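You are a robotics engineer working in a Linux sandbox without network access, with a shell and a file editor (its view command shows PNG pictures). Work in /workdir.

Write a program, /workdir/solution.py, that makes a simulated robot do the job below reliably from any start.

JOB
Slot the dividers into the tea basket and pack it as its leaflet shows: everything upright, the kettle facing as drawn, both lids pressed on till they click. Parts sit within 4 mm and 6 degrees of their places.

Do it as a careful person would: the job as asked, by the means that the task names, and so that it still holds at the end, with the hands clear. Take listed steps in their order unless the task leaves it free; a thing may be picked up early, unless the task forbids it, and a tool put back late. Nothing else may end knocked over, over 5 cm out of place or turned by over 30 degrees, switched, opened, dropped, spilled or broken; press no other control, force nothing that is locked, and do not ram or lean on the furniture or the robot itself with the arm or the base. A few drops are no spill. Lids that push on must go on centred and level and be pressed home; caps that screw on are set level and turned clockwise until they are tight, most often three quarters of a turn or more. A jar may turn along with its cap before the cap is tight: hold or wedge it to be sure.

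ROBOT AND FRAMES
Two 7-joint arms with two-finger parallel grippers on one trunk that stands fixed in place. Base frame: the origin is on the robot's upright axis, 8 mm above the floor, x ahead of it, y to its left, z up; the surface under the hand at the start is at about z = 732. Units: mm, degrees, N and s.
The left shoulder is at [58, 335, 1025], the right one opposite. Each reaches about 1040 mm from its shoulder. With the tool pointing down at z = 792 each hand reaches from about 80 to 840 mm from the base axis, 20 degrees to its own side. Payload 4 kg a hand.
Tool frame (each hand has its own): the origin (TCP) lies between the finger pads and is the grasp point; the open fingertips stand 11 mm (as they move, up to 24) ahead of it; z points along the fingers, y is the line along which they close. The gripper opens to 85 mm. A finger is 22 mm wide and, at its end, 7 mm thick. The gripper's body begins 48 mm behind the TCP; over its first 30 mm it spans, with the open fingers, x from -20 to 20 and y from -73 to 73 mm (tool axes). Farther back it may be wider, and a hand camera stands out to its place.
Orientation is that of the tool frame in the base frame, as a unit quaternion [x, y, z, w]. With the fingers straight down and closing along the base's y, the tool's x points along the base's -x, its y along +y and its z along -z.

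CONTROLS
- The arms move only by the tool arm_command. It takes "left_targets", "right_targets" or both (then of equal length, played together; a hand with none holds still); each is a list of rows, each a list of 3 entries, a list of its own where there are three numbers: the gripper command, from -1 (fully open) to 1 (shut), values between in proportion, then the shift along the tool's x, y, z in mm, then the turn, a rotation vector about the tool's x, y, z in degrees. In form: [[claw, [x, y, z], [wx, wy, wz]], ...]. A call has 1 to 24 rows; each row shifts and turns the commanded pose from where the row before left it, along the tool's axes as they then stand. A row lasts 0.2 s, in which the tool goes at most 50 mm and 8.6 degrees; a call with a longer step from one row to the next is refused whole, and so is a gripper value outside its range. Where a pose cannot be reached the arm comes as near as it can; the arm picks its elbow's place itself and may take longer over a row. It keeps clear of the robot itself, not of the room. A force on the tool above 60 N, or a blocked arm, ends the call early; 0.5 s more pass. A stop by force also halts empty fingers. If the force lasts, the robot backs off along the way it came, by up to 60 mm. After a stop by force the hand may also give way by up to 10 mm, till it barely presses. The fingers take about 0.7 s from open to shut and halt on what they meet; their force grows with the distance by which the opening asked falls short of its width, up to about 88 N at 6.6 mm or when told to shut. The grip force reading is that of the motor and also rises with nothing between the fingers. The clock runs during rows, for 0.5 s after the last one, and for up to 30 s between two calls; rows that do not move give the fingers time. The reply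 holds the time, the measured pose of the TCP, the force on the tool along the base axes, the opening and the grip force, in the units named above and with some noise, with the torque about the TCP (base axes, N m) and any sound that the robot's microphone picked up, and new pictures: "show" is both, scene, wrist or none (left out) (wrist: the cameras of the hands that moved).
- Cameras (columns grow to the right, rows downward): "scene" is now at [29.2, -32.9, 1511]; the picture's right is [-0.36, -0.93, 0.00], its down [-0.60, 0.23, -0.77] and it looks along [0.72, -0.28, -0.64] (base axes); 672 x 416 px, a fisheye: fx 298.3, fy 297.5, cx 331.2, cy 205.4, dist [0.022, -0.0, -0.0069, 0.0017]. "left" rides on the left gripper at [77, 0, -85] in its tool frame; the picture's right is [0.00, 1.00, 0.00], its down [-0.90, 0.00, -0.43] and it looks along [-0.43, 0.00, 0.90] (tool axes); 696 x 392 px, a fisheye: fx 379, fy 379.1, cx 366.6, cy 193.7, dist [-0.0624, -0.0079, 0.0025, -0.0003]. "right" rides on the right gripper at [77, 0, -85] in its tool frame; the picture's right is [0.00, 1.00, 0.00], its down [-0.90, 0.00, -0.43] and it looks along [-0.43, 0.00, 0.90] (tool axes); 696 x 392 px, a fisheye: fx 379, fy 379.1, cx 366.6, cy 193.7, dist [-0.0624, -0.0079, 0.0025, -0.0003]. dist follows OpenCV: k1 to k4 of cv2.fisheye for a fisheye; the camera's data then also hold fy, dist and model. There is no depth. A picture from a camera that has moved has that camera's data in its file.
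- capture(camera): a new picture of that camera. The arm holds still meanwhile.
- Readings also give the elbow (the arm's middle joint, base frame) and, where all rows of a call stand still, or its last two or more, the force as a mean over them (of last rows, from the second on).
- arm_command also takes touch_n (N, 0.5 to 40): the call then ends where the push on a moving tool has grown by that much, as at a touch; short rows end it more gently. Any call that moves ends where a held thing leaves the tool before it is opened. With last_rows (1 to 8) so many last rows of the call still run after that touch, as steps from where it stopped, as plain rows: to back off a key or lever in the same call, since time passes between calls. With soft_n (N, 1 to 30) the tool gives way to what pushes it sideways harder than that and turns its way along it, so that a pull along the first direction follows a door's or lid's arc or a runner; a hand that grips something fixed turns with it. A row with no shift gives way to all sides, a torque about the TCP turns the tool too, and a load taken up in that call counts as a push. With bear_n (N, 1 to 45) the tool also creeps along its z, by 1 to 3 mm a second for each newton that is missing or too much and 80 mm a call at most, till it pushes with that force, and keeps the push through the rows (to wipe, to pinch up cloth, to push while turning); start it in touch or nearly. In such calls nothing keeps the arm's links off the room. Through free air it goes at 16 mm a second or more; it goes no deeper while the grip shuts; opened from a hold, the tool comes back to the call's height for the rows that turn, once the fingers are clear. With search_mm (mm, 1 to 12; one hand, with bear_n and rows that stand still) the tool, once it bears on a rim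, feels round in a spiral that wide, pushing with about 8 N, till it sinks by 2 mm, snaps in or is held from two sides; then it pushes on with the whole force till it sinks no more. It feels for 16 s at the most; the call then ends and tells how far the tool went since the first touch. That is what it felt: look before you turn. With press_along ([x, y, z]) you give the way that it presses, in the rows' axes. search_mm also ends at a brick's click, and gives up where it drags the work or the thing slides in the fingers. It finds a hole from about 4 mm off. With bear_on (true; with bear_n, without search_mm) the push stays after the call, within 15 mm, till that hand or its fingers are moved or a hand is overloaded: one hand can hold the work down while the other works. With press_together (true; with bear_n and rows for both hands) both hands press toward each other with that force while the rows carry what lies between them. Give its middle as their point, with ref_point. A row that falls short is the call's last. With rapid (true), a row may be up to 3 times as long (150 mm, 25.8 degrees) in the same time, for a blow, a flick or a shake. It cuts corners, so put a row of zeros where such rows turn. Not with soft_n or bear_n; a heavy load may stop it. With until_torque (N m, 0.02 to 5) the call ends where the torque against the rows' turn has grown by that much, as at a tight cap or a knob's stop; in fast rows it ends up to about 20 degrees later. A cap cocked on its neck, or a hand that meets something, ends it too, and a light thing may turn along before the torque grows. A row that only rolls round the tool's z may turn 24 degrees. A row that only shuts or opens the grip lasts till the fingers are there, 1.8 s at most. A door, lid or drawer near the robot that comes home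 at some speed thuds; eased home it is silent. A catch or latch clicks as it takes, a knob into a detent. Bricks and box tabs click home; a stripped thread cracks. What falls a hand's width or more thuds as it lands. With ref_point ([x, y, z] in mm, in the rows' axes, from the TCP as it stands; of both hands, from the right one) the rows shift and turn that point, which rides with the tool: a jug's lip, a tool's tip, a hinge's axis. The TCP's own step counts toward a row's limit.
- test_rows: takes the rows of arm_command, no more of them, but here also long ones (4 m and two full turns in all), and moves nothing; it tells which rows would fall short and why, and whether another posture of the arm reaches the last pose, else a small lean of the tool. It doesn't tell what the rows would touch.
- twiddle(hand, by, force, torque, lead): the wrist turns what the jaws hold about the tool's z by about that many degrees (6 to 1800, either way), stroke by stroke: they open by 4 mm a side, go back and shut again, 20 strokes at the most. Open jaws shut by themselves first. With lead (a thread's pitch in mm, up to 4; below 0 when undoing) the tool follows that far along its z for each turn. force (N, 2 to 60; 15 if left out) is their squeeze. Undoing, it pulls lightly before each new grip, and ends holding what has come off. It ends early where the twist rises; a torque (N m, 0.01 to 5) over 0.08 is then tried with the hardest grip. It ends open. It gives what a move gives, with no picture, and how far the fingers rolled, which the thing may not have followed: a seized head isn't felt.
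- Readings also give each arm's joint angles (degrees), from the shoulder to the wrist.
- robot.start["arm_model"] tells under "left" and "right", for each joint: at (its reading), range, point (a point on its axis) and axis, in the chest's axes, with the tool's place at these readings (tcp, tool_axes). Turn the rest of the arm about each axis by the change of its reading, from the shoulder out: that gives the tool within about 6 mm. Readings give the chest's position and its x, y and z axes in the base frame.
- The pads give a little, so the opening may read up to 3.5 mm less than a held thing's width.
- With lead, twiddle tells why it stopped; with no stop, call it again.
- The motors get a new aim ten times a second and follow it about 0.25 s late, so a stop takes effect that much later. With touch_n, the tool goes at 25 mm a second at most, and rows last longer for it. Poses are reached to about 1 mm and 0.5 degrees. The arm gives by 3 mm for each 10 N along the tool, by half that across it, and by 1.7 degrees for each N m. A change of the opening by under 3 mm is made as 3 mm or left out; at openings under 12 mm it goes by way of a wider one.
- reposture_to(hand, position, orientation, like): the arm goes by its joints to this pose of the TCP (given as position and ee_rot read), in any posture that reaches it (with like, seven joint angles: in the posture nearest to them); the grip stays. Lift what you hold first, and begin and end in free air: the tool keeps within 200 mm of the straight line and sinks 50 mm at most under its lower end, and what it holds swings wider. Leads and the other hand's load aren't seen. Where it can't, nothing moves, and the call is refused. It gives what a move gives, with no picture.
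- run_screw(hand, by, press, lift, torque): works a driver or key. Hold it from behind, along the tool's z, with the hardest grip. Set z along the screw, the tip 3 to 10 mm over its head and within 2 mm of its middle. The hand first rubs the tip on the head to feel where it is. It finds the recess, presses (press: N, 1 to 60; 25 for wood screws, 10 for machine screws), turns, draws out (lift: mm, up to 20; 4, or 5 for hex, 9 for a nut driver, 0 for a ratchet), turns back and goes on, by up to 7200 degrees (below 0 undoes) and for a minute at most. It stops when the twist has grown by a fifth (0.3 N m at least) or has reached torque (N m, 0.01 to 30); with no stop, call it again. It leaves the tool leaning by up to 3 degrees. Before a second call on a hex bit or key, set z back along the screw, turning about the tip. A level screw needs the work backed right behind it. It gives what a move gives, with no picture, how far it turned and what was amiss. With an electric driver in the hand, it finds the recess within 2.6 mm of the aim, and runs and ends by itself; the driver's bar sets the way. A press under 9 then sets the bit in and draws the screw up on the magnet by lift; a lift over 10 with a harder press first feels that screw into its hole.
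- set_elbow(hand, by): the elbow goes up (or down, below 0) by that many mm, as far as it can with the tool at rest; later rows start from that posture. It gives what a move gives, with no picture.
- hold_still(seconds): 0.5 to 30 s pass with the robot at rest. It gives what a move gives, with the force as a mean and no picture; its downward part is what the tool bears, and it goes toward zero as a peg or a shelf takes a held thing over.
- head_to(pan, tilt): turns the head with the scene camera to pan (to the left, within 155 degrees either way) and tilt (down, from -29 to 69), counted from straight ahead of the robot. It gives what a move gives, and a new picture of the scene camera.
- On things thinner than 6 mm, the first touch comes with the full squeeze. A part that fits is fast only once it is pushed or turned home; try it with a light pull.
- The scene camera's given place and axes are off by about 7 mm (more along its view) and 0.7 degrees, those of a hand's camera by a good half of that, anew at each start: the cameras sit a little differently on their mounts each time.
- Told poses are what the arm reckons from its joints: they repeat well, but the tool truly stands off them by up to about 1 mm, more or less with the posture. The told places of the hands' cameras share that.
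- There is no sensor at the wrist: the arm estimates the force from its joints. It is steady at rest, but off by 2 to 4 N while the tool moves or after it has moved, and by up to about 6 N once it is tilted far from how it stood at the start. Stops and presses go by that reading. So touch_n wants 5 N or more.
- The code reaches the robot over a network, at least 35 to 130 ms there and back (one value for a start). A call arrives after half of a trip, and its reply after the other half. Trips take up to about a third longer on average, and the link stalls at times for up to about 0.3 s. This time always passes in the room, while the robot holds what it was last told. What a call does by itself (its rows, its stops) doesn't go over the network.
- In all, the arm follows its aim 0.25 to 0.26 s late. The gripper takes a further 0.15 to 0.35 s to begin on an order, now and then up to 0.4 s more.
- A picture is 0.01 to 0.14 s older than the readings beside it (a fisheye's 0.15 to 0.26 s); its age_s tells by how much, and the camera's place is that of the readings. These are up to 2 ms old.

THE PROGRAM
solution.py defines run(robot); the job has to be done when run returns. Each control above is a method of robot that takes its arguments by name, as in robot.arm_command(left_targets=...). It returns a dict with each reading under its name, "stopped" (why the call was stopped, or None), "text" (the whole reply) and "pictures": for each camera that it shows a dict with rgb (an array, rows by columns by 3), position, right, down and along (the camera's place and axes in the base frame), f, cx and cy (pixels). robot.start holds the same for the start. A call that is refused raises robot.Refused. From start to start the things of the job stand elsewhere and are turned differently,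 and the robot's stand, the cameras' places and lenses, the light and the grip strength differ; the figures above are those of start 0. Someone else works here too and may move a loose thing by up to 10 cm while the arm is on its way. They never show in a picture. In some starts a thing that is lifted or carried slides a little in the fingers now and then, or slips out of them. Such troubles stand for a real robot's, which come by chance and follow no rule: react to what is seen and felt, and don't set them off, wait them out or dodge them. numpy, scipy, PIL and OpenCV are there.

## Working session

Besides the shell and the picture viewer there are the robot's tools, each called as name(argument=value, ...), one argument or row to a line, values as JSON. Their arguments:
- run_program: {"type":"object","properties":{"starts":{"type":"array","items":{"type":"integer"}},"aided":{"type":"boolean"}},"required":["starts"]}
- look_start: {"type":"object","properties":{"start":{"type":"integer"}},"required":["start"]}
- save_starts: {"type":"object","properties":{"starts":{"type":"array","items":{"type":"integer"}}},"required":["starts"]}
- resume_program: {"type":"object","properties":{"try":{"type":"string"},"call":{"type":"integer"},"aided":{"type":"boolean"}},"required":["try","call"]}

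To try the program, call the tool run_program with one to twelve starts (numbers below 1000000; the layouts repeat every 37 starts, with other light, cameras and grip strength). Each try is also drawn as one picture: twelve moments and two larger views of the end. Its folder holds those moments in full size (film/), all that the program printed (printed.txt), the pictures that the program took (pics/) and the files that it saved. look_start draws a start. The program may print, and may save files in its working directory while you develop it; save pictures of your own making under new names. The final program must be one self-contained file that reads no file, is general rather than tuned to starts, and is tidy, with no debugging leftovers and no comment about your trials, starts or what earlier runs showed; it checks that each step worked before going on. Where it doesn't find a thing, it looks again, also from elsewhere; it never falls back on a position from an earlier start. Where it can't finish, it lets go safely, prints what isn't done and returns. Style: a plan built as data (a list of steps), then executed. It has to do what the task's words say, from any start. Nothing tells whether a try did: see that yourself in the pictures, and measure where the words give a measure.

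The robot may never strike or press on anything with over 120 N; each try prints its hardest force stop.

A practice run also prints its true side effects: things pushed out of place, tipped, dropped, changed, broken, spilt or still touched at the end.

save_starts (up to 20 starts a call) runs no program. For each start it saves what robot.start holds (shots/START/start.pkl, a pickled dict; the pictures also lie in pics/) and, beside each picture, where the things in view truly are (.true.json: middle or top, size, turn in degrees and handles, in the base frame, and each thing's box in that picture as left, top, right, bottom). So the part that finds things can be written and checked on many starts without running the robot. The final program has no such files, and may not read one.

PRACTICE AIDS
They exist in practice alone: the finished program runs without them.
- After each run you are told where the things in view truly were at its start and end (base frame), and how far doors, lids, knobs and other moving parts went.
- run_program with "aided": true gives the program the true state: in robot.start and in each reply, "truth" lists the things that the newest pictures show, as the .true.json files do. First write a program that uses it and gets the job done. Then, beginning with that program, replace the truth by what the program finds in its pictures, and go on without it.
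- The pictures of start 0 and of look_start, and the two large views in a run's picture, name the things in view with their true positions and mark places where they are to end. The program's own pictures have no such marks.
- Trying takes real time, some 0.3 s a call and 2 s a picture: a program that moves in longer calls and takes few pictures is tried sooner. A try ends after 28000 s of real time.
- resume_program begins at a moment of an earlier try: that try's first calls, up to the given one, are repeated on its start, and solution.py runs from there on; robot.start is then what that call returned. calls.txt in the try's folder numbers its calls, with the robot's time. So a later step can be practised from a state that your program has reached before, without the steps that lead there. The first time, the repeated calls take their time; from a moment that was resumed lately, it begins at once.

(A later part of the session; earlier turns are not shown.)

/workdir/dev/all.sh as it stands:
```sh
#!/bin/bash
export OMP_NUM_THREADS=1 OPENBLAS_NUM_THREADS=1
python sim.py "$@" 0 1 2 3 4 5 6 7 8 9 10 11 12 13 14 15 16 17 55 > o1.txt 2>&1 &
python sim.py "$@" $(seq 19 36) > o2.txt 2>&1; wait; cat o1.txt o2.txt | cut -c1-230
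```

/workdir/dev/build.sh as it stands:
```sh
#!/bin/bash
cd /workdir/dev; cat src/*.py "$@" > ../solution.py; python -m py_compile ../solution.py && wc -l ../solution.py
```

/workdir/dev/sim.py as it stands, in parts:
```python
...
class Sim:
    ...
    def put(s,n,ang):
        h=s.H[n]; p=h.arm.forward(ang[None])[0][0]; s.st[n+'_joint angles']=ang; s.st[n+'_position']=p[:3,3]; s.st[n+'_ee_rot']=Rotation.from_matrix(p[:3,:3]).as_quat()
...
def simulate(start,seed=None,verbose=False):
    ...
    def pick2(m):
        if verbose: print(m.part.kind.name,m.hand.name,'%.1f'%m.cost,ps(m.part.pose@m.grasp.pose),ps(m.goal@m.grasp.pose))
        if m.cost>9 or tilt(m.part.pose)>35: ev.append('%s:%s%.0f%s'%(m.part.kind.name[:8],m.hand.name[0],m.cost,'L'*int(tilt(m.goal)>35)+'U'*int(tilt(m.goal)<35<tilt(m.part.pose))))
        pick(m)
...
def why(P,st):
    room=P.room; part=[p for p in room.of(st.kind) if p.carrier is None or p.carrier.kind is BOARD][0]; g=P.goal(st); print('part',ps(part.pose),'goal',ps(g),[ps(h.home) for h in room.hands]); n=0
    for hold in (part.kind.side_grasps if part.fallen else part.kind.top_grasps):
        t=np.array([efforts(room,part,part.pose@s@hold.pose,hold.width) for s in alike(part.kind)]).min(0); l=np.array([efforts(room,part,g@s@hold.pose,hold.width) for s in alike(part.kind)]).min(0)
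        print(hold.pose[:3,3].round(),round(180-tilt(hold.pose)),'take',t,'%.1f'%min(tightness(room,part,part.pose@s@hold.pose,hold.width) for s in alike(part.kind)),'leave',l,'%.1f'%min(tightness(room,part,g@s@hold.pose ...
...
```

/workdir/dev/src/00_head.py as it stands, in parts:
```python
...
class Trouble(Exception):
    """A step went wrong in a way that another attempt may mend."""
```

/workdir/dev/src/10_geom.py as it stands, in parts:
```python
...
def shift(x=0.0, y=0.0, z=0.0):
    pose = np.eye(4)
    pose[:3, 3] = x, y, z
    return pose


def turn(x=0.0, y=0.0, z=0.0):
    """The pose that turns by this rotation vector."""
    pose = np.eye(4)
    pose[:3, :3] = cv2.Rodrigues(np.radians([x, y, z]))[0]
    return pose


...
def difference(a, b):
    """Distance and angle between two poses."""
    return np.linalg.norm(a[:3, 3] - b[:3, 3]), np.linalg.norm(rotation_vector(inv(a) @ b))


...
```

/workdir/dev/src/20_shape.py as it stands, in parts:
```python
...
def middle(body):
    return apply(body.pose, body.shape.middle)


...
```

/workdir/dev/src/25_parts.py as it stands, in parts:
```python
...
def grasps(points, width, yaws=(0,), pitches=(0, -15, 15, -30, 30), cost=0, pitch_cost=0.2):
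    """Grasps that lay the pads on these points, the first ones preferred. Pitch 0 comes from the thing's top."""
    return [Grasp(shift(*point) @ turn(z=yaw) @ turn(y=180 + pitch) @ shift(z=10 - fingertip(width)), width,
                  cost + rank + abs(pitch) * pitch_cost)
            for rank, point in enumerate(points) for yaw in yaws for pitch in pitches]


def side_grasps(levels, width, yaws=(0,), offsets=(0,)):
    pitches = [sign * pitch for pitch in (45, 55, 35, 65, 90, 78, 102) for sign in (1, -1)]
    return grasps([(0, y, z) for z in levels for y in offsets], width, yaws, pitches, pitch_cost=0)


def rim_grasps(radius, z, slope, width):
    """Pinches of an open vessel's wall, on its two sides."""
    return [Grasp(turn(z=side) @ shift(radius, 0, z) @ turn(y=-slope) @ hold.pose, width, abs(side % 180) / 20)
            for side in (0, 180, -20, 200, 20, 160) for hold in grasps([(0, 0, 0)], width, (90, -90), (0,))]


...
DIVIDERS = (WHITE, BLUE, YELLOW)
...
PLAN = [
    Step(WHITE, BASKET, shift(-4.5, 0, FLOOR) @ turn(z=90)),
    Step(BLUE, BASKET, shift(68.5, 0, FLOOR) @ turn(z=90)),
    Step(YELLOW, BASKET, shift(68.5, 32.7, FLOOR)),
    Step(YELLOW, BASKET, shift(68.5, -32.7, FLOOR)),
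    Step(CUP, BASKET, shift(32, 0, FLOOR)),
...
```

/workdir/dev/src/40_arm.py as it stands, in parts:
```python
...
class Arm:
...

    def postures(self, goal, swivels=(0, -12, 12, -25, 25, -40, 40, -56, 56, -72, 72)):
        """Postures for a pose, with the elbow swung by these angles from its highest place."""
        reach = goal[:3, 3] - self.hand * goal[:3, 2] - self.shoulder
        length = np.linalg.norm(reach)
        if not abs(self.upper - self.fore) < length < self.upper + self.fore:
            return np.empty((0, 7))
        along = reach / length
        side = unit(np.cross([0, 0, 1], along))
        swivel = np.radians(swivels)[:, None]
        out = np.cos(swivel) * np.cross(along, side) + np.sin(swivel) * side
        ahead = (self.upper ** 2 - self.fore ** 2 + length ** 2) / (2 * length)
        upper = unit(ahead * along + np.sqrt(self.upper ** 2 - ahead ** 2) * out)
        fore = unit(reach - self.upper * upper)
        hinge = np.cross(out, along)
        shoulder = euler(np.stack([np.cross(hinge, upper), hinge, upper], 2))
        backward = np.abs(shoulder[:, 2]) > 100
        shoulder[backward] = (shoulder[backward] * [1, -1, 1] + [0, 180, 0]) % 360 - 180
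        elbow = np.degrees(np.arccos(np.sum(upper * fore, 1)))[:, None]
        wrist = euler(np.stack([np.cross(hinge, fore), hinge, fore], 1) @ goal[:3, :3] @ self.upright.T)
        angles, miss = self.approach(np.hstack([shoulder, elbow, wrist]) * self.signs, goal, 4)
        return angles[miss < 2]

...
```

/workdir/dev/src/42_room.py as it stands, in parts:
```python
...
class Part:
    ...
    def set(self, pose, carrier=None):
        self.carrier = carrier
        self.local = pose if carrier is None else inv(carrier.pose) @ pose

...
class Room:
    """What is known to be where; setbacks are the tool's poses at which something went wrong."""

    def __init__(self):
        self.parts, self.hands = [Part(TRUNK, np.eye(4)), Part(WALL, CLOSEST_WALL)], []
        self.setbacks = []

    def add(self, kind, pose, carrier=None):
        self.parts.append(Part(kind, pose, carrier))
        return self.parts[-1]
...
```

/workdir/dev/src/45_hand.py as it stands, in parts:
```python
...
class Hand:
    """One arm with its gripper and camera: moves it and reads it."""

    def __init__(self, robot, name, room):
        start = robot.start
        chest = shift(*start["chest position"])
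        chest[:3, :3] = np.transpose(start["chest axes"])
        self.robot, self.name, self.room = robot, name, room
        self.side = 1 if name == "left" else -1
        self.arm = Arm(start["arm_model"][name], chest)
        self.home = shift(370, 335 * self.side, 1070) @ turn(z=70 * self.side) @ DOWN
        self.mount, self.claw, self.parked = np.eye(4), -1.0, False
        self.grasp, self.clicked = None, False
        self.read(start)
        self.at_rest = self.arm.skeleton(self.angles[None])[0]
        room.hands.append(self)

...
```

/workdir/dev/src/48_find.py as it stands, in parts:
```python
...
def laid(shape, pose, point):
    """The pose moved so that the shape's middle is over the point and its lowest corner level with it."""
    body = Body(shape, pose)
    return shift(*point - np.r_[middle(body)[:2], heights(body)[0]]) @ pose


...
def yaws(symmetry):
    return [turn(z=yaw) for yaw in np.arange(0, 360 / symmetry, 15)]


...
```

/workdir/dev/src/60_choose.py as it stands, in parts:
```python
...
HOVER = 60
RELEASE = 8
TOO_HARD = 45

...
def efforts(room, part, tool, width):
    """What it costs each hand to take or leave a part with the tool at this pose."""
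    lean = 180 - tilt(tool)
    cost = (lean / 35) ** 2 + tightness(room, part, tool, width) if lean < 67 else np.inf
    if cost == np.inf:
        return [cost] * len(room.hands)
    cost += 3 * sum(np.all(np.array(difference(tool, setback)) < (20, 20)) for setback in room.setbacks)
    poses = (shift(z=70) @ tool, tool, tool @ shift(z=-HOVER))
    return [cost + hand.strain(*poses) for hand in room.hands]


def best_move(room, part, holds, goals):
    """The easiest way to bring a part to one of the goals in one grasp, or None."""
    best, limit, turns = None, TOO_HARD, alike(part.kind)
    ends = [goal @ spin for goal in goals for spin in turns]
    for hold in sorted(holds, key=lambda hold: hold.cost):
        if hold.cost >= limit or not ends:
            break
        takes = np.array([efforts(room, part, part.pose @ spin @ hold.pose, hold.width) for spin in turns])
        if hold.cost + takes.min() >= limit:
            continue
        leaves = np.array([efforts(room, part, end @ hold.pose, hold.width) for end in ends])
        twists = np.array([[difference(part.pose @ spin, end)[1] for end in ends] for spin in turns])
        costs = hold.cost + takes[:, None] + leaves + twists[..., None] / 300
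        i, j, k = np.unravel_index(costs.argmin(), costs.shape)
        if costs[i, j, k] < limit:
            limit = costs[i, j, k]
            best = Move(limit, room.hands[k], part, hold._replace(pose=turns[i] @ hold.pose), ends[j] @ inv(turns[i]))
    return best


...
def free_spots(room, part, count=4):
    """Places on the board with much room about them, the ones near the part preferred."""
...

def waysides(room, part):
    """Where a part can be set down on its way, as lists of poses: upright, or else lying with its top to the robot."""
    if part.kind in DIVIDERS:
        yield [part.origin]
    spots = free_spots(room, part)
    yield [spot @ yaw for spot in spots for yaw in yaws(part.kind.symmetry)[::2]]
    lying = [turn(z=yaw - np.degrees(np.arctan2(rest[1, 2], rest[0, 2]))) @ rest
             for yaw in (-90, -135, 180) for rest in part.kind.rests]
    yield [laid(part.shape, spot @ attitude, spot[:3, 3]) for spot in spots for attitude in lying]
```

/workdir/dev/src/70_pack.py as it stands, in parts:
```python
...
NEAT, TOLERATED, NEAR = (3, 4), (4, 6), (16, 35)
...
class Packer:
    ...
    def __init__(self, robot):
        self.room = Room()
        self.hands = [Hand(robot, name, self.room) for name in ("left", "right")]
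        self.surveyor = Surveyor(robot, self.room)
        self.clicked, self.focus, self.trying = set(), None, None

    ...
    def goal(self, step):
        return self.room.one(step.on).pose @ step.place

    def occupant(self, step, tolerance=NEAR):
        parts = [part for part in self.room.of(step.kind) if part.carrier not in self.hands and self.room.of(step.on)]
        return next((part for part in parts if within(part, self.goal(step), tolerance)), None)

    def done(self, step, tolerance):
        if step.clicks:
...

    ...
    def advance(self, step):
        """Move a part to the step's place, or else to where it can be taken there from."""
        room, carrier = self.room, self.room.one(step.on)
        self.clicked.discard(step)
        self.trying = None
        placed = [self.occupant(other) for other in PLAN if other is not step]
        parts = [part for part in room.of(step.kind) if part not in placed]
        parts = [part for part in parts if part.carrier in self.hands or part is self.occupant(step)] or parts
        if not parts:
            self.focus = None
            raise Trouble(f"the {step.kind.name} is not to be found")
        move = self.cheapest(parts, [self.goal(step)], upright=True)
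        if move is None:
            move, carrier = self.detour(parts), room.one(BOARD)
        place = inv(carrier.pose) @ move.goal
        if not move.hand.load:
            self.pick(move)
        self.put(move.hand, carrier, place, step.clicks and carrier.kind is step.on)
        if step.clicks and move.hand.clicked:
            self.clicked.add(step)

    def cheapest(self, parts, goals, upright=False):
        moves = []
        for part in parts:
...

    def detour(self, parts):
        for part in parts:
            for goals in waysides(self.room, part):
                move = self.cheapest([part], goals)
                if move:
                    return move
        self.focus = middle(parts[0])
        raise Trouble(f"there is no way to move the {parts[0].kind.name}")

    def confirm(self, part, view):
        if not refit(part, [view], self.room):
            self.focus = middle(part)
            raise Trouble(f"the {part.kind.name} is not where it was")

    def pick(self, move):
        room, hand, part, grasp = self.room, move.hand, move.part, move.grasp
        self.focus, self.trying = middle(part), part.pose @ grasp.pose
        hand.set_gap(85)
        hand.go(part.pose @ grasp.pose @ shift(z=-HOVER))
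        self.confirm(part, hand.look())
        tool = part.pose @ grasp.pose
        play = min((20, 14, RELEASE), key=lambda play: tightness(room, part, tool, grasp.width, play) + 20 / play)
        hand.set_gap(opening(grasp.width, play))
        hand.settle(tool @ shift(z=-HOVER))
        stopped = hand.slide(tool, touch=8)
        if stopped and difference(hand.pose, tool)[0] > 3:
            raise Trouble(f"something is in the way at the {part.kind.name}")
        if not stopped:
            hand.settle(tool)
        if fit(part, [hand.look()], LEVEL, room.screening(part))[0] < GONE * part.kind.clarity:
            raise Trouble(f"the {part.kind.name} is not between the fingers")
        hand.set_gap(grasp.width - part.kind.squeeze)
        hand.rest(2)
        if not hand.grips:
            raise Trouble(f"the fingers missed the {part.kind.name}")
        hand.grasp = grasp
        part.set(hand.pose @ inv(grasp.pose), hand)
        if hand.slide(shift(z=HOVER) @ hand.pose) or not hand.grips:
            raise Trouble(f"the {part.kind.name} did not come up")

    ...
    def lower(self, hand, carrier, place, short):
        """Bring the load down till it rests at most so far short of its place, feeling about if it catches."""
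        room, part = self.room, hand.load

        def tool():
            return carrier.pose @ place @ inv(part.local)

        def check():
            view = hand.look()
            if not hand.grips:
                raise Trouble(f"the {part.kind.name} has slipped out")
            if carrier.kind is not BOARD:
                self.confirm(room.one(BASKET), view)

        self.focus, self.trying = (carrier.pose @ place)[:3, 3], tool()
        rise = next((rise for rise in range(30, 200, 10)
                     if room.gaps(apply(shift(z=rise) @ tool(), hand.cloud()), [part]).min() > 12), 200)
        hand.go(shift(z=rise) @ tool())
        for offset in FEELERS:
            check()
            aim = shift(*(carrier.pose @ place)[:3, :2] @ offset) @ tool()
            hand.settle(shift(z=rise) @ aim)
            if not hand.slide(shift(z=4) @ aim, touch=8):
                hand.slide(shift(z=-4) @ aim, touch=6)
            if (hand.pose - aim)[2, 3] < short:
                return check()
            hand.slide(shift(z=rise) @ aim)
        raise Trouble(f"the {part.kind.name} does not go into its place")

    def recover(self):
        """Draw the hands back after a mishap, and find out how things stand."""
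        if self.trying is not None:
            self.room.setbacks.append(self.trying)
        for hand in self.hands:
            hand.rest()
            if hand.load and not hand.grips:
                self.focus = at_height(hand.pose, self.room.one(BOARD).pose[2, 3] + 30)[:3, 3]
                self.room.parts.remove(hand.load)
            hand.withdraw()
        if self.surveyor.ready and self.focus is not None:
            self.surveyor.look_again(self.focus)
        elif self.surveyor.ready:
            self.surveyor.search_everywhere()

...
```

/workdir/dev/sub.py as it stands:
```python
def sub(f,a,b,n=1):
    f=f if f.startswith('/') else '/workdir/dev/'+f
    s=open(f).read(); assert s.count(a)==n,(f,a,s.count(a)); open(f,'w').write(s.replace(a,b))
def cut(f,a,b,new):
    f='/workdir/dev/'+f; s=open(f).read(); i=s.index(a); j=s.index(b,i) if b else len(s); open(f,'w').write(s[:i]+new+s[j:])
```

```bash
cd /workdir/dev; export OMP_NUM_THREADS=1; python - <<'E'
from sub import *
sub('src/25_parts.py','(45, 55, 35, 65, 90, 78, 102)','(45, 55, 35, 65, 90, 78, 102, 115, 130)')
sub('src/25_parts.py','''@ hold.pose, width, abs(side % 180) / 20)
            for side in (0, 180, -20, 200, 20, 160) for hold in grasps([(0, 0, 0)], width, (90, -90), (0,))]''','''@ hold.pose, width, hold.cost)
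            for side in (0, 180) for hold in grasps([(0, 0, 0)], width, (90, -90))]''')
sub('src/42_room.py','''    """What is known to be where; setbacks are the tool's poses at which something went wrong."""''','''    """What is known to be where."""''')
sub('src/42_room.py','''        self.setbacks = []
''','')
sub('src/45_hand.py','''    """One arm with its gripper and camera: moves it and reads it."""''','''    """One arm with its gripper and camera. Its setbacks are the poses at which something went wrong."""''')
sub('src/45_hand.py','self.grasp, self.clicked = None, False','self.grasp, self.clicked, self.setbacks = None, False, []')
cut('src/60_choose.py','    cost += 3 * sum','\n\ndef best_move','''    poses = (shift(z=HOVER) @ tool, tool, tool @ shift(z=-HOVER))
    return [cost + hand.strain(*poses) + max(-hand.side * tool[1, 3] - 60, 0) / 30
            + 4 * sum(max(difference(tool, setback)) < 25 for setback in hand.setbacks) for hand in room.hands]
''')
cut('src/60_choose.py','def waysides',None,'''def beds(room, part, spots):
    """Poses in which a part can lie at these spots so that a slanting hand easily stands it up."""
    def strain(bed):
        return min(hand.strain(bed @ shift(z=40) @ turn(y=225) @ turn(z=roll)) for hand in room.hands for roll in (0, 180))

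    easy = sorted((spot @ yaw for spot in spots for yaw in yaws(1)[::3] if part.kind.rests), key=strain)[:8]
    return [laid(part.shape, bed @ turn(z=-np.degrees(np.arctan2(rest[1, 2], rest[0, 2]))) @ rest, bed[:3, 3])
            for bed in easy for rest in part.kind.rests]


''')
cut('src/70_pack.py','    def detour','    def confirm','''    def detour(self, parts):
        """A move that puts one of the parts where it is easier to take: upright, or else lying on a free spot."""
        for part in parts:
            spots = free_spots(self.room, part)
            upright = [spot @ yaw for spot in spots for yaw in yaws(part.kind.symmetry)[::2]]
            move = self.cheapest([part], [part.origin] if part.kind in DIVIDERS else upright)
            if move is None or move.cost > AWKWARD and part.fallen and part.carrier is None:
                move = self.cheapest([part], beds(self.room, part, spots)) or move
            if move:
                return move
        self.focus = middle(parts[0])
        raise Trouble(f"there is no way to move the {parts[0].kind.name}")

''')
sub('src/60_choose.py','TOO_HARD = 45','AWKWARD, TOO_HARD = 9, 45')
sub('src/70_pack.py','self.focus, self.trying = middle(part), part.pose @ grasp.pose','self.focus, hand.aim = middle(part), part.pose @ grasp.pose')
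sub('src/70_pack.py','self.focus, self.trying = (carrier.pose @ place)[:3, 3], tool()','self.focus, hand.aim = (carrier.pose @ place)[:3, 3], tool()')
sub('src/70_pack.py','self.clicked, self.focus, self.trying = set(), None, None','self.clicked, self.focus = set(), None')
sub('src/70_pack.py','        self.trying = None\n','')
sub('src/70_pack.py','''        if self.trying is not None:
            self.room.setbacks.append(self.trying)
''','')
sub('src/70_pack.py','''        if not move.hand.load:
            self.pick(move)
        self.put(move.hand, carrier, place, step.clicks and carrier.kind is step.on)
''','''        try:
            if not move.hand.load:
                self.pick(move)
            self.put(move.hand, carrier, place, step.clicks and carrier.kind is step.on)
        except Trouble:
            move.hand.setbacks.append(move.hand.aim)
            raise
''')
sub('src/45_hand.py','self.grasp, self.clicked, self.setbacks = None, False, []','self.grasp, self.clicked, self.aim, self.setbacks = None, False, None, []')
sub('sim.py',"        if m.cost>9","        if verbose and m.part.kind in DIVIDERS and difference(m.goal,m.part.pose)[0]<1: why(P,[s for s in PLAN if not P.done(s,NEAT)][0]); os._exit(0)\n        if m.cost>9")
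E
(for s in 22 33 23; do python -u sim.py $s 2>&1 | tail -4 | cut -c1-260; done > o1.txt) & for s in 36; do python -u sim.py -v $s 2>&1 | uniq | tail -22|cut -c1-260; echo; done > o2.txt; wait; cat o1.txt o2.txt
```

```text
22 t15 rows1223 rep8 yellow d:l18 
33 t56 rows1751 rep12 cup:r2L cup:r5U tissue p:r5L tissue p:r6U 
23 t51 rows1615 rep12 sugar tu:r5L sugar tu:r7U glass:r2L glass:r5U 
part (703.0 424.0 750.0 y-2.0 t0.0) goal (751.3 -74.6 748.0 y-92.0 t0.0) ['(370.0 335.0 1070.0 y-110.0 t180.0)', '(370.0 -335.0 1070.0 y110.0 t180.0)']
[-14.   0.  46.] 0 take [0.77  inf] 0.4 leave [inf inf] 3.7
[-18.   0.  46.] 15 take [2.37  inf] 0.6 leave [inf inf] inf
[-10.   0.  46.] 15 take [1.31  inf] 0.6 leave [inf inf] inf
[-21.   0.  44.] 30 take [3.46  inf] 0.8 leave [inf inf] inf
[-7.  0. 44.] 30 take [3.46  inf] 0.8 leave [inf inf] inf
[-24.   0.  42.] 45 take [inf inf] 1.1 leave [inf inf] inf
[-4.  0. 42.] 45 take [11. inf] 1.1 leave [inf inf] inf
[-30.   0.  46.] 0 take [0.89  inf] 0.4 leave [inf inf] 0.2
[-34.   0.  46.] 15 take [2.26  inf] 0.6 leave [ inf 1.59] 0.4
[-26.   0.  46.] 15 take [1.26  inf] 0.6 leave [inf inf] 0.5
[-37.   0.  44.] 30 take [3.45  inf] 0.8 leave [ inf 4.76] 0.8
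[-23.   0.  44.] 30 take [3.45  inf] 0.8 leave [ inf 3.79] 2.4
[-40.   0.  42.] 45 take [inf inf] 1.1 leave [6.18  inf] 3.3
[-20.   0.  42.] 45 take [8.19  inf] 1.1 leave [inf inf] inf
[14.  0. 46.] 0 take [0.67  inf] 0.4 leave [inf inf] 3.7
[10.  0. 46.] 15 take [2.51  inf] 0.6 leave [inf inf] inf
[18.  0. 46.] 15 take [1.42  inf] 0.6 leave [inf inf] inf
[ 7.  0. 44.] 30 take [3.47  inf] 0.8 leave [inf inf] inf
[21.  0. 44.] 30 take [3.46  inf] 0.8 leave [inf inf] inf
[ 4.  0. 42.] 45 take [11.01   inf] 1.1 leave [inf inf] inf
[24.  0. 42.] 45 take [inf inf] 1.1 leave [inf inf] inf
```

```bash
cd /workdir/dev; export OMP_NUM_THREADS=1; python - <<'E'
from sub import *
sub('src/70_pack.py','''for other in PLAN if other is not step]''','''for other in PLAN[:PLAN.index(step)]]''')
sub('src/70_pack.py','''        move = self.cheapest(parts, [self.goal(step)], upright=True)
''','''        vacant = [self.goal(other) for other in PLAN if other.kind is step.kind and not self.occupant(other)]
        move = self.cheapest(parts, [self.goal(step)], upright=True) or self.cheapest(parts, vacant, upright=True)
''')
sub('src/40_arm.py','-72, 72)','-72, 72, -88, 88)')
E
./build.sh x_run.py; (./all.sh > all1.txt 2>&1 &) ; sleep 1
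```

```text
1846 ../solution.py
```

run_program(
  starts=[0,3,5,8,15,27],
  aided=true,
)

```text
start 0: the program ran to its end; ended at 1598 s after 1083 calls; force stops 0; side effects: tea tissues broken; picture: runs/018_start0/film.png
truly, at the start (base frame, mm): purple tea basket middle [635.0, -23.0, 770.0], turned -80.0 degrees; short yellow divider middle [525.0, 392.0, 769.0], turned 10.0 degrees; notched blue divider middle [531.0, 359.0, 769.0], turned 10.0 degrees; short yellow divider middle [537.0, 325.0, 769.0], turned 10.0 degrees; plain white divider middle [543.0, 292.0, 769.0], turned 10.0 degrees; small travel kettle middle [615.0, 221.0, 802.0], turned -80.0 degrees; small tea glass middle [746.0, -266.0, 784.0], turned 166.0 degrees; small fluted cup middle [683.0, -523.0, 758.0], turned 6.0 degrees; small tea glass middle [769.0, -349.0, 784.0], turned 100.0 degrees; small fluted cup middle [660.0, -334.0, 775.0], turned -99.0 degrees; square sugar tub middle [532.0, -462.0, 771.0], turned -42.0 degrees; blue tissue pack middle [434.0, -132.0, 777.0], turned -21.0 degrees; black kettle lid middle [413.0, 195.0, 757.0], turned 100.0 degrees; pink tub lid middle [478.0, -321.0, 745.0], turned -162.0 degrees; wooden packing board middle [598.0, -14.0, 736.0], turned -80.0 degrees; divider stand middle [534.0, 342.0, 750.0], turned -80.0 degrees
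truly, at the end (base frame, mm): purple tea basket middle [634.0, -22.0, 770.0], turned -80.0 degrees; short yellow divider middle [679.0, -84.0, 767.0], turned 100.0 degrees; notched blue divider middle [647.0, -89.0, 767.0], turned -170.0 degrees; short yellow divider middle [614.0, -95.0, 767.0], turned 100.0 degrees; plain white divider middle [634.0, -18.0, 767.0], turned 10.0 degrees; small travel kettle middle [622.0, 51.0, 806.0], turned -79.0 degrees; small tea glass middle [706.0, -40.0, 788.0], turned -149.0 degrees; small fluted cup middle [654.0, -125.0, 779.0], turned 32.0 degrees; small tea glass middle [719.0, -112.0, 788.0], turned 85.0 degrees; small fluted cup middle [639.0, -53.0, 779.0], turned -101.0 degrees; square sugar tub middle [575.0, -65.0, 775.0], turned -78.0 degrees; blue tissue pack middle [595.0, -137.0, 785.0], turned -80.0 degrees; black kettle lid middle [637.0, 54.0, 875.0], turned 101.0 degrees; pink tub lid middle [575.0, -65.0, 804.0], turned -169.0 degrees; divider stand middle [534.0, 342.0, 750.0], turned -80.0 degrees; chrome thumb nut middle [568.0, 519.0, 740.0], turned 100.0 degrees
Stopped: the tissue pack is not to be found.
Not done: tissue pack.
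calls 1083 t2064 c436 the fingers missed the tissue pack; c467 the fingers missed the tissue pack; c707 the fingers missed the tissue pack; c739 the fingers missed the tissue pack; c770 the fingers missed the tissue pack; c800 the fingers missed the tissue pack 16

start 3: the program ran to its end; ended at 953 s after 671 calls; force stops 0; side effects: none; picture: runs/018_start3/film.png
truly, at the start (base frame, mm): purple tea basket middle [597.0, -20.0, 781.0], turned -99.0 degrees; short yellow divider middle [622.0, 421.0, 781.0], turned -11.0 degrees; notched blue divider middle [616.0, 388.0, 781.0], turned -11.0 degrees; short yellow divider middle [609.0, 354.0, 781.0], turned -11.0 degrees; plain white divider middle [602.0, 321.0, 781.0], turned -11.0 degrees; small travel kettle middle [644.0, 228.0, 814.0], turned -101.0 degrees; small tea glass middle [609.0, -266.0, 795.0], turned -44.0 degrees; small fluted cup middle [516.0, -293.0, 786.0], turned -114.0 degrees; small tea glass middle [662.0, -371.0, 780.0], turned 126.0 degrees; small fluted cup middle [460.0, -404.0, 786.0], turned -112.0 degrees; square sugar tub middle [363.0, -255.0, 783.0], turned 50.0 degrees; blue tissue pack middle [305.0, -82.0, 757.0], turned -99.0 degrees; black kettle lid middle [404.0, 45.0, 769.0], turned 19.0 degrees; pink tub lid middle [309.0, -335.0, 758.0], turned -150.0 degrees; wooden packing board middle [541.0, 16.0, 748.0], turned -101.0 degrees; tea basket leaflet middle [843.0, -229.0, 876.0], turned -108.0 degrees
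truly, at the end (base frame, mm): purple tea basket middle [599.0, -17.0, 781.0], turned -99.0 degrees; short yellow divider middle [621.0, -90.0, 779.0], turned 81.0 degrees; notched blue divider middle [588.0, -85.0, 779.0], turned 171.0 degrees; short yellow divider middle [556.0, -80.0, 779.0], turned 81.0 degrees; plain white divider middle [599.0, -13.0, 779.0], turned -9.0 degrees; small travel kettle middle [611.0, 53.0, 818.0], turned -98.0 degrees; small tea glass middle [659.0, -59.0, 799.0], turned -41.0 degrees; small fluted cup middle [594.0, -49.0, 790.0], turned -112.0 degrees; small tea glass middle [648.0, -131.0, 799.0], turned 120.0 degrees; small fluted cup middle [582.0, -122.0, 790.0], turned -110.0 degrees; square sugar tub middle [530.0, -37.0, 787.0], turned 80.0 degrees; blue tissue pack middle [518.0, -110.0, 797.0], turned -99.0 degrees; black kettle lid middle [627.0, 51.0, 886.0], turned 21.0 degrees; pink tub lid middle [530.0, -37.0, 816.0], turned -9.0 degrees; divider stand middle [612.0, 371.0, 762.0], turned -101.0 degrees
The basket is packed.
calls 671 t1481  0

start 5: the program ran to its end; ended at 957 s after 708 calls; force stops 0; side effects: none; picture: runs/018_start5/film.png
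truly, at the start (base frame, mm): purple tea basket middle [632.0, 17.0, 769.0], turned -76.0 degrees; short yellow divider middle [495.0, 424.0, 769.0], turned 14.0 degrees; notched blue divider middle [504.0, 391.0, 769.0], turned 14.0 degrees; short yellow divider middle [512.0, 358.0, 769.0], turned 14.0 degrees; plain white divider middle [520.0, 325.0, 769.0], turned 14.0 degrees; small travel kettle middle [597.0, 259.0, 801.0], turned -76.0 degrees; small tea glass middle [781.0, -193.0, 783.0], turned -173.0 degrees; small fluted cup middle [804.0, -278.0, 774.0], turned -81.0 degrees; small tea glass middle [843.0, -443.0, 755.0], turned 3.0 degrees; small fluted cup middle [701.0, -381.0, 774.0], turned -161.0 degrees; square sugar tub middle [448.0, -275.0, 754.0], turned 0.0 degrees; blue tissue pack middle [464.0, 57.0, 781.0], turned -71.0 degrees; black kettle lid middle [382.0, 191.0, 756.0], turned -66.0 degrees; pink tub lid middle [610.0, -379.0, 747.0], turned 42.0 degrees; wooden packing board middle [595.0, 23.0, 736.0], turned -76.0 degrees; divider stand middle [508.0, 374.0, 750.0], turned -76.0 degrees
truly, at the end (base frame, mm): purple tea basket middle [632.0, 19.0, 769.0], turned -76.0 degrees; short yellow divider middle [681.0, -40.0, 767.0], turned 104.0 degrees; notched blue divider middle [649.0, -48.0, 767.0], turned -166.0 degrees; short yellow divider middle [617.0, -55.0, 767.0], turned 104.0 degrees; plain white divider middle [631.0, 23.0, 767.0], turned 14.0 degrees; small travel kettle middle [615.0, 89.0, 805.0], turned -75.0 degrees; small tea glass middle [704.0, 4.0, 787.0], turned -173.0 degrees; small fluted cup middle [657.0, -83.0, 778.0], turned -24.0 degrees; small tea glass middle [722.0, -66.0, 787.0], turned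 -17.0 degrees; small fluted cup middle [641.0, -14.0, 778.0], turned -162.0 degrees; square sugar tub middle [577.0, -25.0, 775.0], turned 104.0 degrees; blue tissue pack middle [594.0, -99.0, 785.0], turned -76.0 degrees; black kettle lid middle [630.0, 93.0, 874.0], turned -158.0 degrees; pink tub lid middle [577.0, -25.0, 804.0], turned 14.0 degrees; divider stand middle [508.0, 374.0, 750.0], turned -76.0 degrees; chrome thumb nut middle [552.0, 522.0, 740.0], turned 103.0 degrees
The basket is packed.
calls 708 t1464 c576 the glass is not where it was 1

start 8: the program ran to its end; ended at 923 s after 659 calls; force stops 0; side effects: none; picture: runs/018_start8/film.png
truly, at the start (base frame, mm): purple tea basket middle [542.0, 48.0, 779.0], turned -85.0 degrees; short yellow divider middle [470.0, 472.0, 779.0], turned 5.0 degrees; notched blue divider middle [473.0, 438.0, 779.0], turned 5.0 degrees; short yellow divider middle [476.0, 404.0, 779.0], turned 5.0 degrees; plain white divider middle [479.0, 370.0, 779.0], turned 5.0 degrees; small travel kettle middle [545.0, 293.0, 811.0], turned -85.0 degrees; small tea glass middle [577.0, -450.0, 765.0], turned 27.0 degrees; small fluted cup middle [682.0, -254.0, 784.0], turned -105.0 degrees; small tea glass middle [632.0, -435.0, 765.0], turned -1.0 degrees; small fluted cup middle [547.0, -297.0, 784.0], turned 95.0 degrees; square sugar tub middle [486.0, -187.0, 781.0], turned -33.0 degrees; blue tissue pack middle [379.0, -263.0, 791.0], turned -94.0 degrees; black kettle lid middle [362.0, -16.0, 767.0], turned 168.0 degrees; pink tub lid middle [398.0, -342.0, 757.0], turned -153.0 degrees; wooden packing board middle [506.0, 60.0, 746.0], turned -85.0 degrees; divider stand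 middle [475.0, 421.0, 760.0], turned -85.0 degrees
truly, at the end (base frame, mm): purple tea basket middle [543.0, 49.0, 779.0], turned -85.0 degrees; short yellow divider middle [582.0, -16.0, 777.0], turned -85.0 degrees; notched blue divider middle [550.0, -19.0, 777.0], turned 5.0 degrees; short yellow divider middle [517.0, -23.0, 777.0], turned -85.0 degrees; plain white divider middle [542.0, 53.0, 777.0], turned 5.0 degrees; small travel kettle middle [538.0, 121.0, 815.0], turned -86.0 degrees; small tea glass middle [612.0, 24.0, 797.0], turned 111.0 degrees; small fluted cup middle [546.0, 19.0, 788.0], turned -105.0 degrees; small tea glass middle [619.0, -50.0, 797.0], turned 15.0 degrees; small fluted cup middle [554.0, -55.0, 788.0], turned 96.0 degrees; square sugar tub middle [481.0, 12.0, 785.0], turned 5.0 degrees; blue tissue pack middle [488.0, -61.0, 795.0], turned -85.0 degrees; black kettle lid middle [554.0, 122.0, 884.0], turned 168.0 degrees; pink tub lid middle [481.0, 12.0, 814.0], turned -85.0 degrees; divider stand middle [474.0, 421.0, 760.0], turned -85.0 degrees; chrome thumb nut middle [536.0, 578.0, 750.0], turned 94.0 degrees
The basket is packed.
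calls 659 t1360 c240 the cup is not where it was 1

start 15: the program ran to its end; ended at 864 s after 671 calls; force stops 0; side effects: none; picture: runs/018_start15/film.png
truly, at the start (base frame, mm): purple tea basket middle [531.0, -182.0, 781.0], turned -97.0 degrees; short yellow divider middle [547.0, 247.0, 780.0], turned -7.0 degrees; notched blue divider middle [543.0, 213.0, 780.0], turned -7.0 degrees; short yellow divider middle [539.0, 179.0, 780.0], turned -7.0 degrees; plain white divider middle [535.0, 145.0, 780.0], turned -7.0 degrees; small travel kettle middle [584.0, 56.0, 813.0], turned -97.0 degrees; small tea glass middle [561.0, -696.0, 766.0], turned -4.0 degrees; small fluted cup middle [531.0, -426.0, 786.0], turned 154.0 degrees; small tea glass middle [580.0, -518.0, 795.0], turned -104.0 degrees; small fluted cup middle [475.0, -551.0, 786.0], turned -68.0 degrees; square sugar tub middle [344.0, -146.0, 782.0], turned 122.0 degrees; blue tissue pack middle [273.0, -263.0, 756.0], turned -155.0 degrees; black kettle lid middle [384.0, -4.0, 768.0], turned -100.0 degrees; pink tub lid middle [377.0, -532.0, 759.0], turned 16.0 degrees; wooden packing board middle [498.0, -163.0, 747.0], turned -97.0 degrees; divider stand middle [541.0, 196.0, 761.0], turned -97.0 degrees
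truly, at the end (base frame, mm): purple tea basket middle [532.0, -182.0, 781.0], turned -97.0 degrees; short yellow divider middle [491.0, -247.0, 778.0], turned 83.0 degrees; notched blue divider middle [524.0, -251.0, 778.0], turned 173.0 degrees; short yellow divider middle [556.0, -255.0, 778.0], turned -97.0 degrees; plain white divider middle [532.0, -178.0, 778.0], turned -7.0 degrees; small travel kettle middle [542.0, -109.0, 817.0], turned -97.0 degrees; small tea glass middle [584.0, -295.0, 799.0], turned 4.0 degrees; small fluted cup middle [528.0, -213.0, 790.0], turned 155.0 degrees; small tea glass middle [594.0, -222.0, 799.0], turned -103.0 degrees; small fluted cup middle [520.0, -287.0, 790.0], turned -52.0 degrees; square sugar tub middle [463.0, -206.0, 786.0], turned 83.0 degrees; blue tissue pack middle [454.0, -281.0, 796.0], turned -97.0 degrees; black kettle lid middle [557.0, -111.0, 886.0], turned -99.0 degrees; pink tub lid middle [463.0, -206.0, 815.0], turned -7.0 degrees; divider stand middle [541.0, 196.0, 761.0], turned -97.0 degrees; chrome thumb nut middle [654.0, 335.0, 751.0], turned 80.0 degrees
The basket is packed.
calls 671 t1370  0

start 27: the program ran to its end; ended at 801 s after 587 calls; force stops 0; side effects: none; picture: runs/018_start27/film.png
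truly, at the start (base frame, mm): purple tea basket middle [659.0, 10.0, 771.0], turned 106.0 degrees; short yellow divider middle [482.0, 416.0, 771.0], turned 14.0 degrees; notched blue divider middle [490.0, 383.0, 771.0], turned 14.0 degrees; short yellow divider middle [499.0, 350.0, 771.0], turned 14.0 degrees; plain white divider middle [507.0, 317.0, 771.0], turned 14.0 degrees; small travel kettle middle [584.0, 251.0, 804.0], turned -76.0 degrees; small tea glass middle [818.0, -277.0, 785.0], turned -84.0 degrees; small fluted cup middle [666.0, -248.0, 776.0], turned -58.0 degrees; small tea glass middle [780.0, -377.0, 785.0], turned 96.0 degrees; small fluted cup middle [700.0, -395.0, 776.0], turned -49.0 degrees; square sugar tub middle [449.0, -67.0, 773.0], turned 92.0 degrees; blue tissue pack middle [345.0, 85.0, 747.0], turned 88.0 degrees; black kettle lid middle [407.0, 195.0, 759.0], turned 5.0 degrees; pink tub lid middle [543.0, -232.0, 750.0], turned -162.0 degrees; divider stand middle [495.0, 367.0, 752.0], turned -76.0 degrees; wooden packing board middle [583.0, 16.0, 738.0], turned -76.0 degrees
truly, at the end (base frame, mm): purple tea basket middle [662.0, 9.0, 771.0], turned 106.0 degrees; short yellow divider middle [611.0, 66.0, 769.0], turned -74.0 degrees; notched blue divider middle [643.0, 75.0, 769.0], turned 16.0 degrees; short yellow divider middle [675.0, 83.0, 769.0], turned 106.0 degrees; plain white divider middle [663.0, 5.0, 769.0], turned 16.0 degrees; small travel kettle middle [683.0, -63.0, 808.0], turned 106.0 degrees; small tea glass middle [570.0, 92.0, 789.0], turned -97.0 degrees; small fluted cup middle [653.0, 40.0, 780.0], turned -57.0 degrees; small tea glass middle [590.0, 22.0, 789.0], turned 98.0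 degrees; small fluted cup middle [633.0, 111.0, 780.0], turned 13.0 degrees; square sugar tub middle [720.0, 56.0, 777.0], turned 106.0 degrees; blue tissue pack middle [695.0, 127.0, 787.0], turned -74.0 degrees; black kettle lid middle [668.0, -67.0, 876.0], turned 67.0 degrees; pink tub lid middle [720.0, 56.0, 806.0], turned 106.0 degrees; divider stand middle [494.0, 367.0, 752.0], turned -76.0 degrees; chrome thumb nut middle [517.0, 546.0, 742.0], turned 104.0 degrees
The basket is packed.
calls 587 t1261  0
```

```bash
cd /workdir; ls runs/018_start0 runs/018_start0/film | head -40; cat dev/all1.txt; grep -n "tissue" runs/018_start0/long.txt | grep -v seek | head -20 | cut -c1-200; sed -n 425,440p runs/018_start0/calls.txt | cut -c1-250
```

```text
runs/018_start0:
calls.txt
film
film.png
log.pkl
long.txt
pics
printed.txt
solution.py

runs/018_start0/film:
00_0s.png
01_35s.png
02_75s.png
03_188s.png
04_263s.png
05_369s.png
06_566s.png
07_777s.png
08_1009s.png
09_1180s.png
10_1407s.png
11_1598s.png
0 t59 rows1519 rep9 cup:r1L cup:r5U 
1 t15 rows1209 rep7 
2 t14 rows1318 rep11 pink lid:r11 
3 t185 rows1654 rep12 pink lid:r15 tissue p:r4L tissue p:r8U glass:r5U 
4 t97 rows1255 rep7 
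5 t155 rows1668 rep8 sugar tu:r2L sugar tu:r5U glass:r3L glass:r5U 
6 t21 rows1495 rep9 sugar tu:r4L sugar tu:r6U pink lid:r12 
7 t10 rows1177 rep14 
8 t69 rows1819 rep6 !!pink lid: the right hand finds no clear way glass:r26L glass:r5U glass:r2L glass:r5U 
9 t13 rows1265 rep11 
10 t60 rows1739 rep9 tissue p:r3L tissue p:r6U glass:r2L glass:r5U 
11 t60 rows1638 rep10 yellow d:r9 cup:r2L cup:r6U pink lid:r16 
12 t12 rows1314 rep14 sugar tu:r14 
13 t20 rows1257 rep9 pink lid:r10 
14 t68 rows1913 rep8 cup:r2L cup:r5U pink lid:r9 tissue p:l4L tissue p:l7U 
15 t57 rows1710 rep15 blue div:l10 tissue p:r6L tissue p:r7U glass:r2L glass:r5U 
16 t33 rows1289 rep8 yellow d:l13 
17 t38 rows1513 rep5 cup:r2L cup:r18U pink lid:r10 
55 t13 rows1268 rep10 
19 t13 rows1337 rep20 pink lid:r11 
20 t13 rows1282 rep9 pink lid:r16 
21 t61 rows1535 rep22 cup:r3L cup:r6U 
22 t19 rows1223 rep8 yellow d:l18 
23 t359 rows1615 rep12 sugar tu:r5L sugar tu:r7U glass:r2L glass:r5U 
24 t27 rows1266 rep5 yellow d:l13 sugar tu:r10 
25 t17 rows1380 rep6 
26 t15 rows1386 rep10 sugar tu:r11 
27 t34 rows1584 rep6 cup:r9 pink lid:r10 tissue p:r3L tissue p:r6U tissue p:r13 
28 t51 rows1575 rep13 cup:r2L cup:r1L cup:r14U 
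29 t16 rows1423 rep15 pink lid:r15 
30 t58 rows1663 rep15 sugar tu:r3L sugar tu:r6U glass:r2L glass:r5U 
31 t94 rows1764 rep10 cup:r2L cup:r6U glass:r3L glass:r5U 
32 t70 rows1533 rep15 cup:r3L cup:r6U pink lid:l10 
33 t65 rows1751 rep12 cup:r2L cup:r5U tissue p:r5L tissue p:r6U 
34 t29 rows1223 rep4 
35 t12 rows1220 rep17 
36 t18 rows1158 rep13 !!pink lid: there is no way to move the pink lid !!pink lid: there is no way to move the pink lid FAIL 
34:c76   add tissue pack (442.7 -130.1 738.7 y-20.6 t13.1)
35:c76   examine tissue pack 0.96 (443.0 -130.4 738.9 y-20.0 t13.4) True 19
147:c423 STEP tissue pack t996
149:c427    refit tissue pack [73] True m0.58 d0.7/0.4 
151:c436 TROUBLE pick the fingers missed the tissue pack
159:c452    refit tissue pack [75, 76, 77] True m0.41 d1.2/0.3 
161:c452 STEP tissue pack t1030
163:c457    refit tissue pack [78] True m0.43 d0.6/0.3 
164:c467 TROUBLE pick the fingers missed the tissue pack
172:c482    refit tissue pack [80, 81, 82] True m0.40 d0.3/0.1 
174:c482 STEP tissue pack t1067
176:c486    refit tissue pack [83] True m0.47 d0.7/0.3 
183:c513    refit tissue pack [87] True m0.54 d2.5/0.5 (104.9 -63.1 4.0 y-0.5 t0.0)
245:c691    refit tissue pack [113, 114, 115] True m0.36 d5.1/0.5 (105.5 -58.1 4.0 y0.0 t0.0)
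247:c691 STEP tissue pack t1388
249:c697    refit tissue pack [116] True m0.49 d11.8/6.8 (115.7 -55.8 9.5 y0.2 t6.8)
250:c707 TROUBLE pick the fingers missed the tissue pack
259:c723    refit tissue pack [118, 119, 120] True m0.25 d5.4/0.6 (114.8 -61.1 9.5 y-0.4 t6.8)
261:c723 STEP tissue pack t1431
263:c729    refit tissue pack [121] True m0.29 d5.5/1.4 (113.9 -55.6 9.5 y0.9 t6.8)
425 644.5 s arm_command
426 645.3 s arm_command
427 645.4 s capture
428 646.7 s arm_command
429 647.5 s arm_command
430 648.3 s arm_command
431 652.3 s arm_command
432 653.1 s arm_command
433 653.9 s arm_command
434 654.0 s capture
435 656.0 s arm_command
436 657.0 s arm_command
437 657.8 s arm_command
438 658.6 s arm_command
439 659.4 s arm_command
440 660.6 s arm_command
```

```bash
cd /workdir/dev; export OMP_NUM_THREADS=1; sed -n '147,185p;245,300p' ../runs/018_start0/long.txt | grep -v "refit [a-su-z]" | cut -c1-170; for r in 018_start3 018_start5 018_start8 018_start15 018_start27 017_start2; do echo $r; grep -A8 "STEP tissue" ../runs/$r/long.txt | grep "gap" | cut -c1-100 | tr '\n' ';' ; echo; done; python lk.py 018_start0 "tissue pack" 73 74 87 113 116 117
```

```text
c423 STEP tissue pack t996
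c423  pick right cost 3.6 (442.7 -130.1 738.7 y-20.6 t13.1) tool (424.8 -133.0 816.5 y-20.6 t166.9) -> (588.0 -137.0 825.2 y-79.6 t180.0)
c427    refit tissue pack [73] True m0.58 d0.7/0.4 
c435    ! stopped in row 1 (right hand): the held thing left the tool; the commanded pose is now the measured one crack
c436 TROUBLE pick the fingers missed the tissue pack
c436 RECOVER
c452    refit tissue pack [75, 76, 77] True m0.41 d1.2/0.3 
c452 STEP tissue pack t1030
c452  pick right cost 3.5 (441.6 -131.1 738.7 y-19.9 t13.1) tool (423.8 -134.2 816.5 y160.1 t166.9) -> (588.1 -136.1 825.2 y100.3 t180.0)
c457    refit tissue pack [78] True m0.43 d0.6/0.3 
c467 TROUBLE pick the fingers missed the tissue pack
c467 RECOVER
c482    refit tissue pack [80, 81, 82] True m0.40 d0.3/0.1 
c482 STEP tissue pack t1067
c482  pick right cost 5.8 (441.4 -131.9 738.7 y-20.1 t13.1) tool (423.4 -135.0 817.4 y71.2 t166.9) -> (588.1 -136.1 826.1 y10.3 t180.0)
c486    refit tissue pack [83] True m0.47 d0.7/0.3 
c497    gap 49.2 grip 7
c502    look 85 load m0.61 gap 49.2 grip 8 SLID [-4.2  0.4  8.8] [-0.3  0.7  0. ]
c508    look 86 load m0.41 gap 49.2 grip 7
c508    down basket [ 0.1  0.3 -3.7] F [-2. -0. -1.]
c513    refit tissue pack [87] True m0.54 d2.5/0.5 (104.9 -63.1 4.0 y-0.5 t0.0)
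c513 STEP glass t1112
c513  pick right cost 4.6 (746.3 -265.6 741.3 y-78.1 t0.0) tool (744.1 -264.2 823.2 y-33.1 t165.0) -> (701.4 -42.0 827.2 y10.3 t165.0)
c691    refit tissue pack [113, 114, 115] True m0.36 d5.1/0.5 (105.5 -58.1 4.0 y0.0 t0.0)
c691 STEP tissue pack t1388
c691  pick right cost 4.7 (596.2 -135.9 745.3 y-79.7 t0.0) tool (596.2 -135.9 833.2 y-79.7 t180.0) -> (588.7 -136.7 833.2 y-79.7 t180.0)
c697    refit tissue pack [116] True m0.49 d11.8/6.8 (115.7 -55.8 9.5 y0.2 t6.8)
c707 TROUBLE pick the fingers missed the tissue pack
c707 RECOVER
c723    refit tissue pack [118, 119, 120] True m0.25 d5.4/0.6 (114.8 -61.1 9.5 y-0.4 t6.8)
c723 STEP tissue pack t1431
c723  pick right cost 2.9 (594.5 -145.5 750.8 y-80.2 t6.8) tool (590.3 -136.0 838.1 y99.8 t173.2) -> (588.4 -136.7 833.2 y100.2 t180.0)
c729    refit tissue pack [121] True m0.29 d5.5/1.4 (113.9 -55.6 9.5 y0.9 t6.8)
c739 TROUBLE pick the fingers missed the tissue pack
c739 RECOVER
c754    refit tissue pack [123, 124, 125] True m0.44 d13.3/7.0 (105.7 -60.6 0.2 y0.7 t1.6)
c754 STEP tissue pack t1471
c754  pick right cost 6.0 (593.4 -136.5 741.5 y-79.1 t1.6) tool (595.4 -135.5 822.2 y10.9 t178.4) -> (588.3 -136.7 826.1 y10.2 t180.0)
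c760    refit tissue pack [126] True m0.55 d5.5/0.2 (105.7 -66.0 0.2 y0.5 t1.6)
c770 TROUBLE pick the fingers missed the tissue pack
c770 RECOVER
c785    refit tissue pack [128, 129, 130] True m0.40 d5.4/0.5 (106.0 -60.7 0.2 y0.0 t1.6)
c785 STEP tissue pack t1511
c785  pick right cost 12.7 (593.4 -136.7 741.5 y-79.8 t1.6) tool (595.5 -135.7 822.2 y-169.8 t178.4) -> (588.4 -136.5 826.1 y-169.8 t180.0)
c790    refit tissue pack [131] True m0.41 d5.0/0.5 (106.3 -55.7 0.2 y0.5 t1.6)
c800 TROUBLE pick the fingers missed the tissue pack
c800 RECOVER
018_start3
c385    gap 51.5 grip 12;c390    look 65 load m0.68 gap 51.5 grip 12 SLID [-1.2 -0.3  1.3] [0.2 0.4 0.3];c395    look 66 load m0.50 gap 51.5 grip 13;c416    gap 51.5 grip 12;c420    look 70 load m0.68 gap 51.5 grip 12 SLID [-0.8 -0.2 -1.3] [0.2 0.1 0.2];c426    look 71 load m0.70 gap 51.5 grip 12;c448    gap 27.7 grip 13;c453    look 75 load m0.49 gap 27.7 grip 13;c459    look 76 load m0.38 gap 27.7 grip 12;
018_start5
c459    gap 27.5 grip 12;c464    look 75 load m0.42 gap 27.5 grip 12;c470    look 76 load m0.46 gap 27.5 grip 12 SLID [2.  0.  0.2] [-0.3  3.5 -0.3];
018_start8
c373    gap 28.1 grip 5;c378    look 63 load m0.49 gap 28.1 grip 5;c384    look 64 load m0.43 gap 27.5 grip 5;
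018_start15
c376    gap 50.7 grip 18;c381    look 62 load m0.75 gap 50.7 grip 19 SLID [-0.7 -0.1  1.2] [0.2 0.2 0.4];c387    look 63 load m0.60 gap 50.7 grip 19;c410    gap 49.9 grip 6;c416    look 67 load m0.72 gap 49.9 grip 7 SLID [-2.3 -0.3  2.9] [ 0.1 -0.7 -0. ];c422    look 68 load m0.67 gap 49.9 grip 7;c444    gap 27.3 grip 20;c449    look 72 load m0.68 gap 27.3 grip 21 SLID [-0.5  0.5 -0.3] [-0.2  1.  -0. ];c454    look 73 load m0.50 gap 27.3 grip 21 SLID [-4.2  0.2 -2.4] [-0.5 -3.5 -0.3];
018_start27
c353    gap 51.5 grip 13;c359    look 59 load m0.71 gap 51.5 grip 14 SLID [-1.5  0.1  1.2] [-0.2  0.8 -0.3];c365    look 60 load m0.64 gap 51.5 grip 14;c386    gap 51.5 grip 14;c393    look 64 load m0.78 gap 51.5 grip 14 SLID [ 0.9  0.3 -2.4] [-0.5 -0.2 -0.4];c398    look 65 load m0.68 gap 51.5 grip 14;c421    gap 27.7 grip 15;c424    look 69 load m0.61 gap 27.7 grip 15;c430    look 70 load m0.50 gap 27.7 grip 15 SLID [ 4.2  0.1 -1.9] [-0.4  4.  -0.1];
017_start2
c359    gap 27.7 grip 10;c364    look 63 load m0.49 gap 27.7 grip 11;c370    look 64 load m0.61 gap 27.7 grip 10 SLID [-2.4 -1.2  2.3] [ 0.8 -0.6  0.3];
73 (442.7 -130.1 738.7 y-20.6 t13.1) [ 433.8 -131.5  777.4] ([434.0, -132.0, 777.0], -21.0, 14)
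74 (442.0 -130.1 738.7 y-20.2 t13.1) [ 433.1 -131.5  777.4] ([434.0, -132.0, 777.0], -21.0, 14)
87 (587.9 -136.9 745.3 y-79.7 t0.0) [ 587.9 -136.9  785.1] ([594.0, -136.0, 785.0], -80.0, 0)
113 (591.3 -136.3 745.3 y-80.1 t0.0) [ 591.3 -136.3  785.1] ([594.0, -136.0, 785.0], -80.0, 0)
116 (596.2 -135.9 745.3 y-79.7 t0.0) [ 596.2 -135.9  785.1] ([594.0, -136.0, 785.0], -80.0, 0)
117 (600.3 -145.5 750.8 y-79.6 t6.8) [ 598.3 -141.2  790.3] ([594.0, -136.0, 785.0], -80.0, 0)
```

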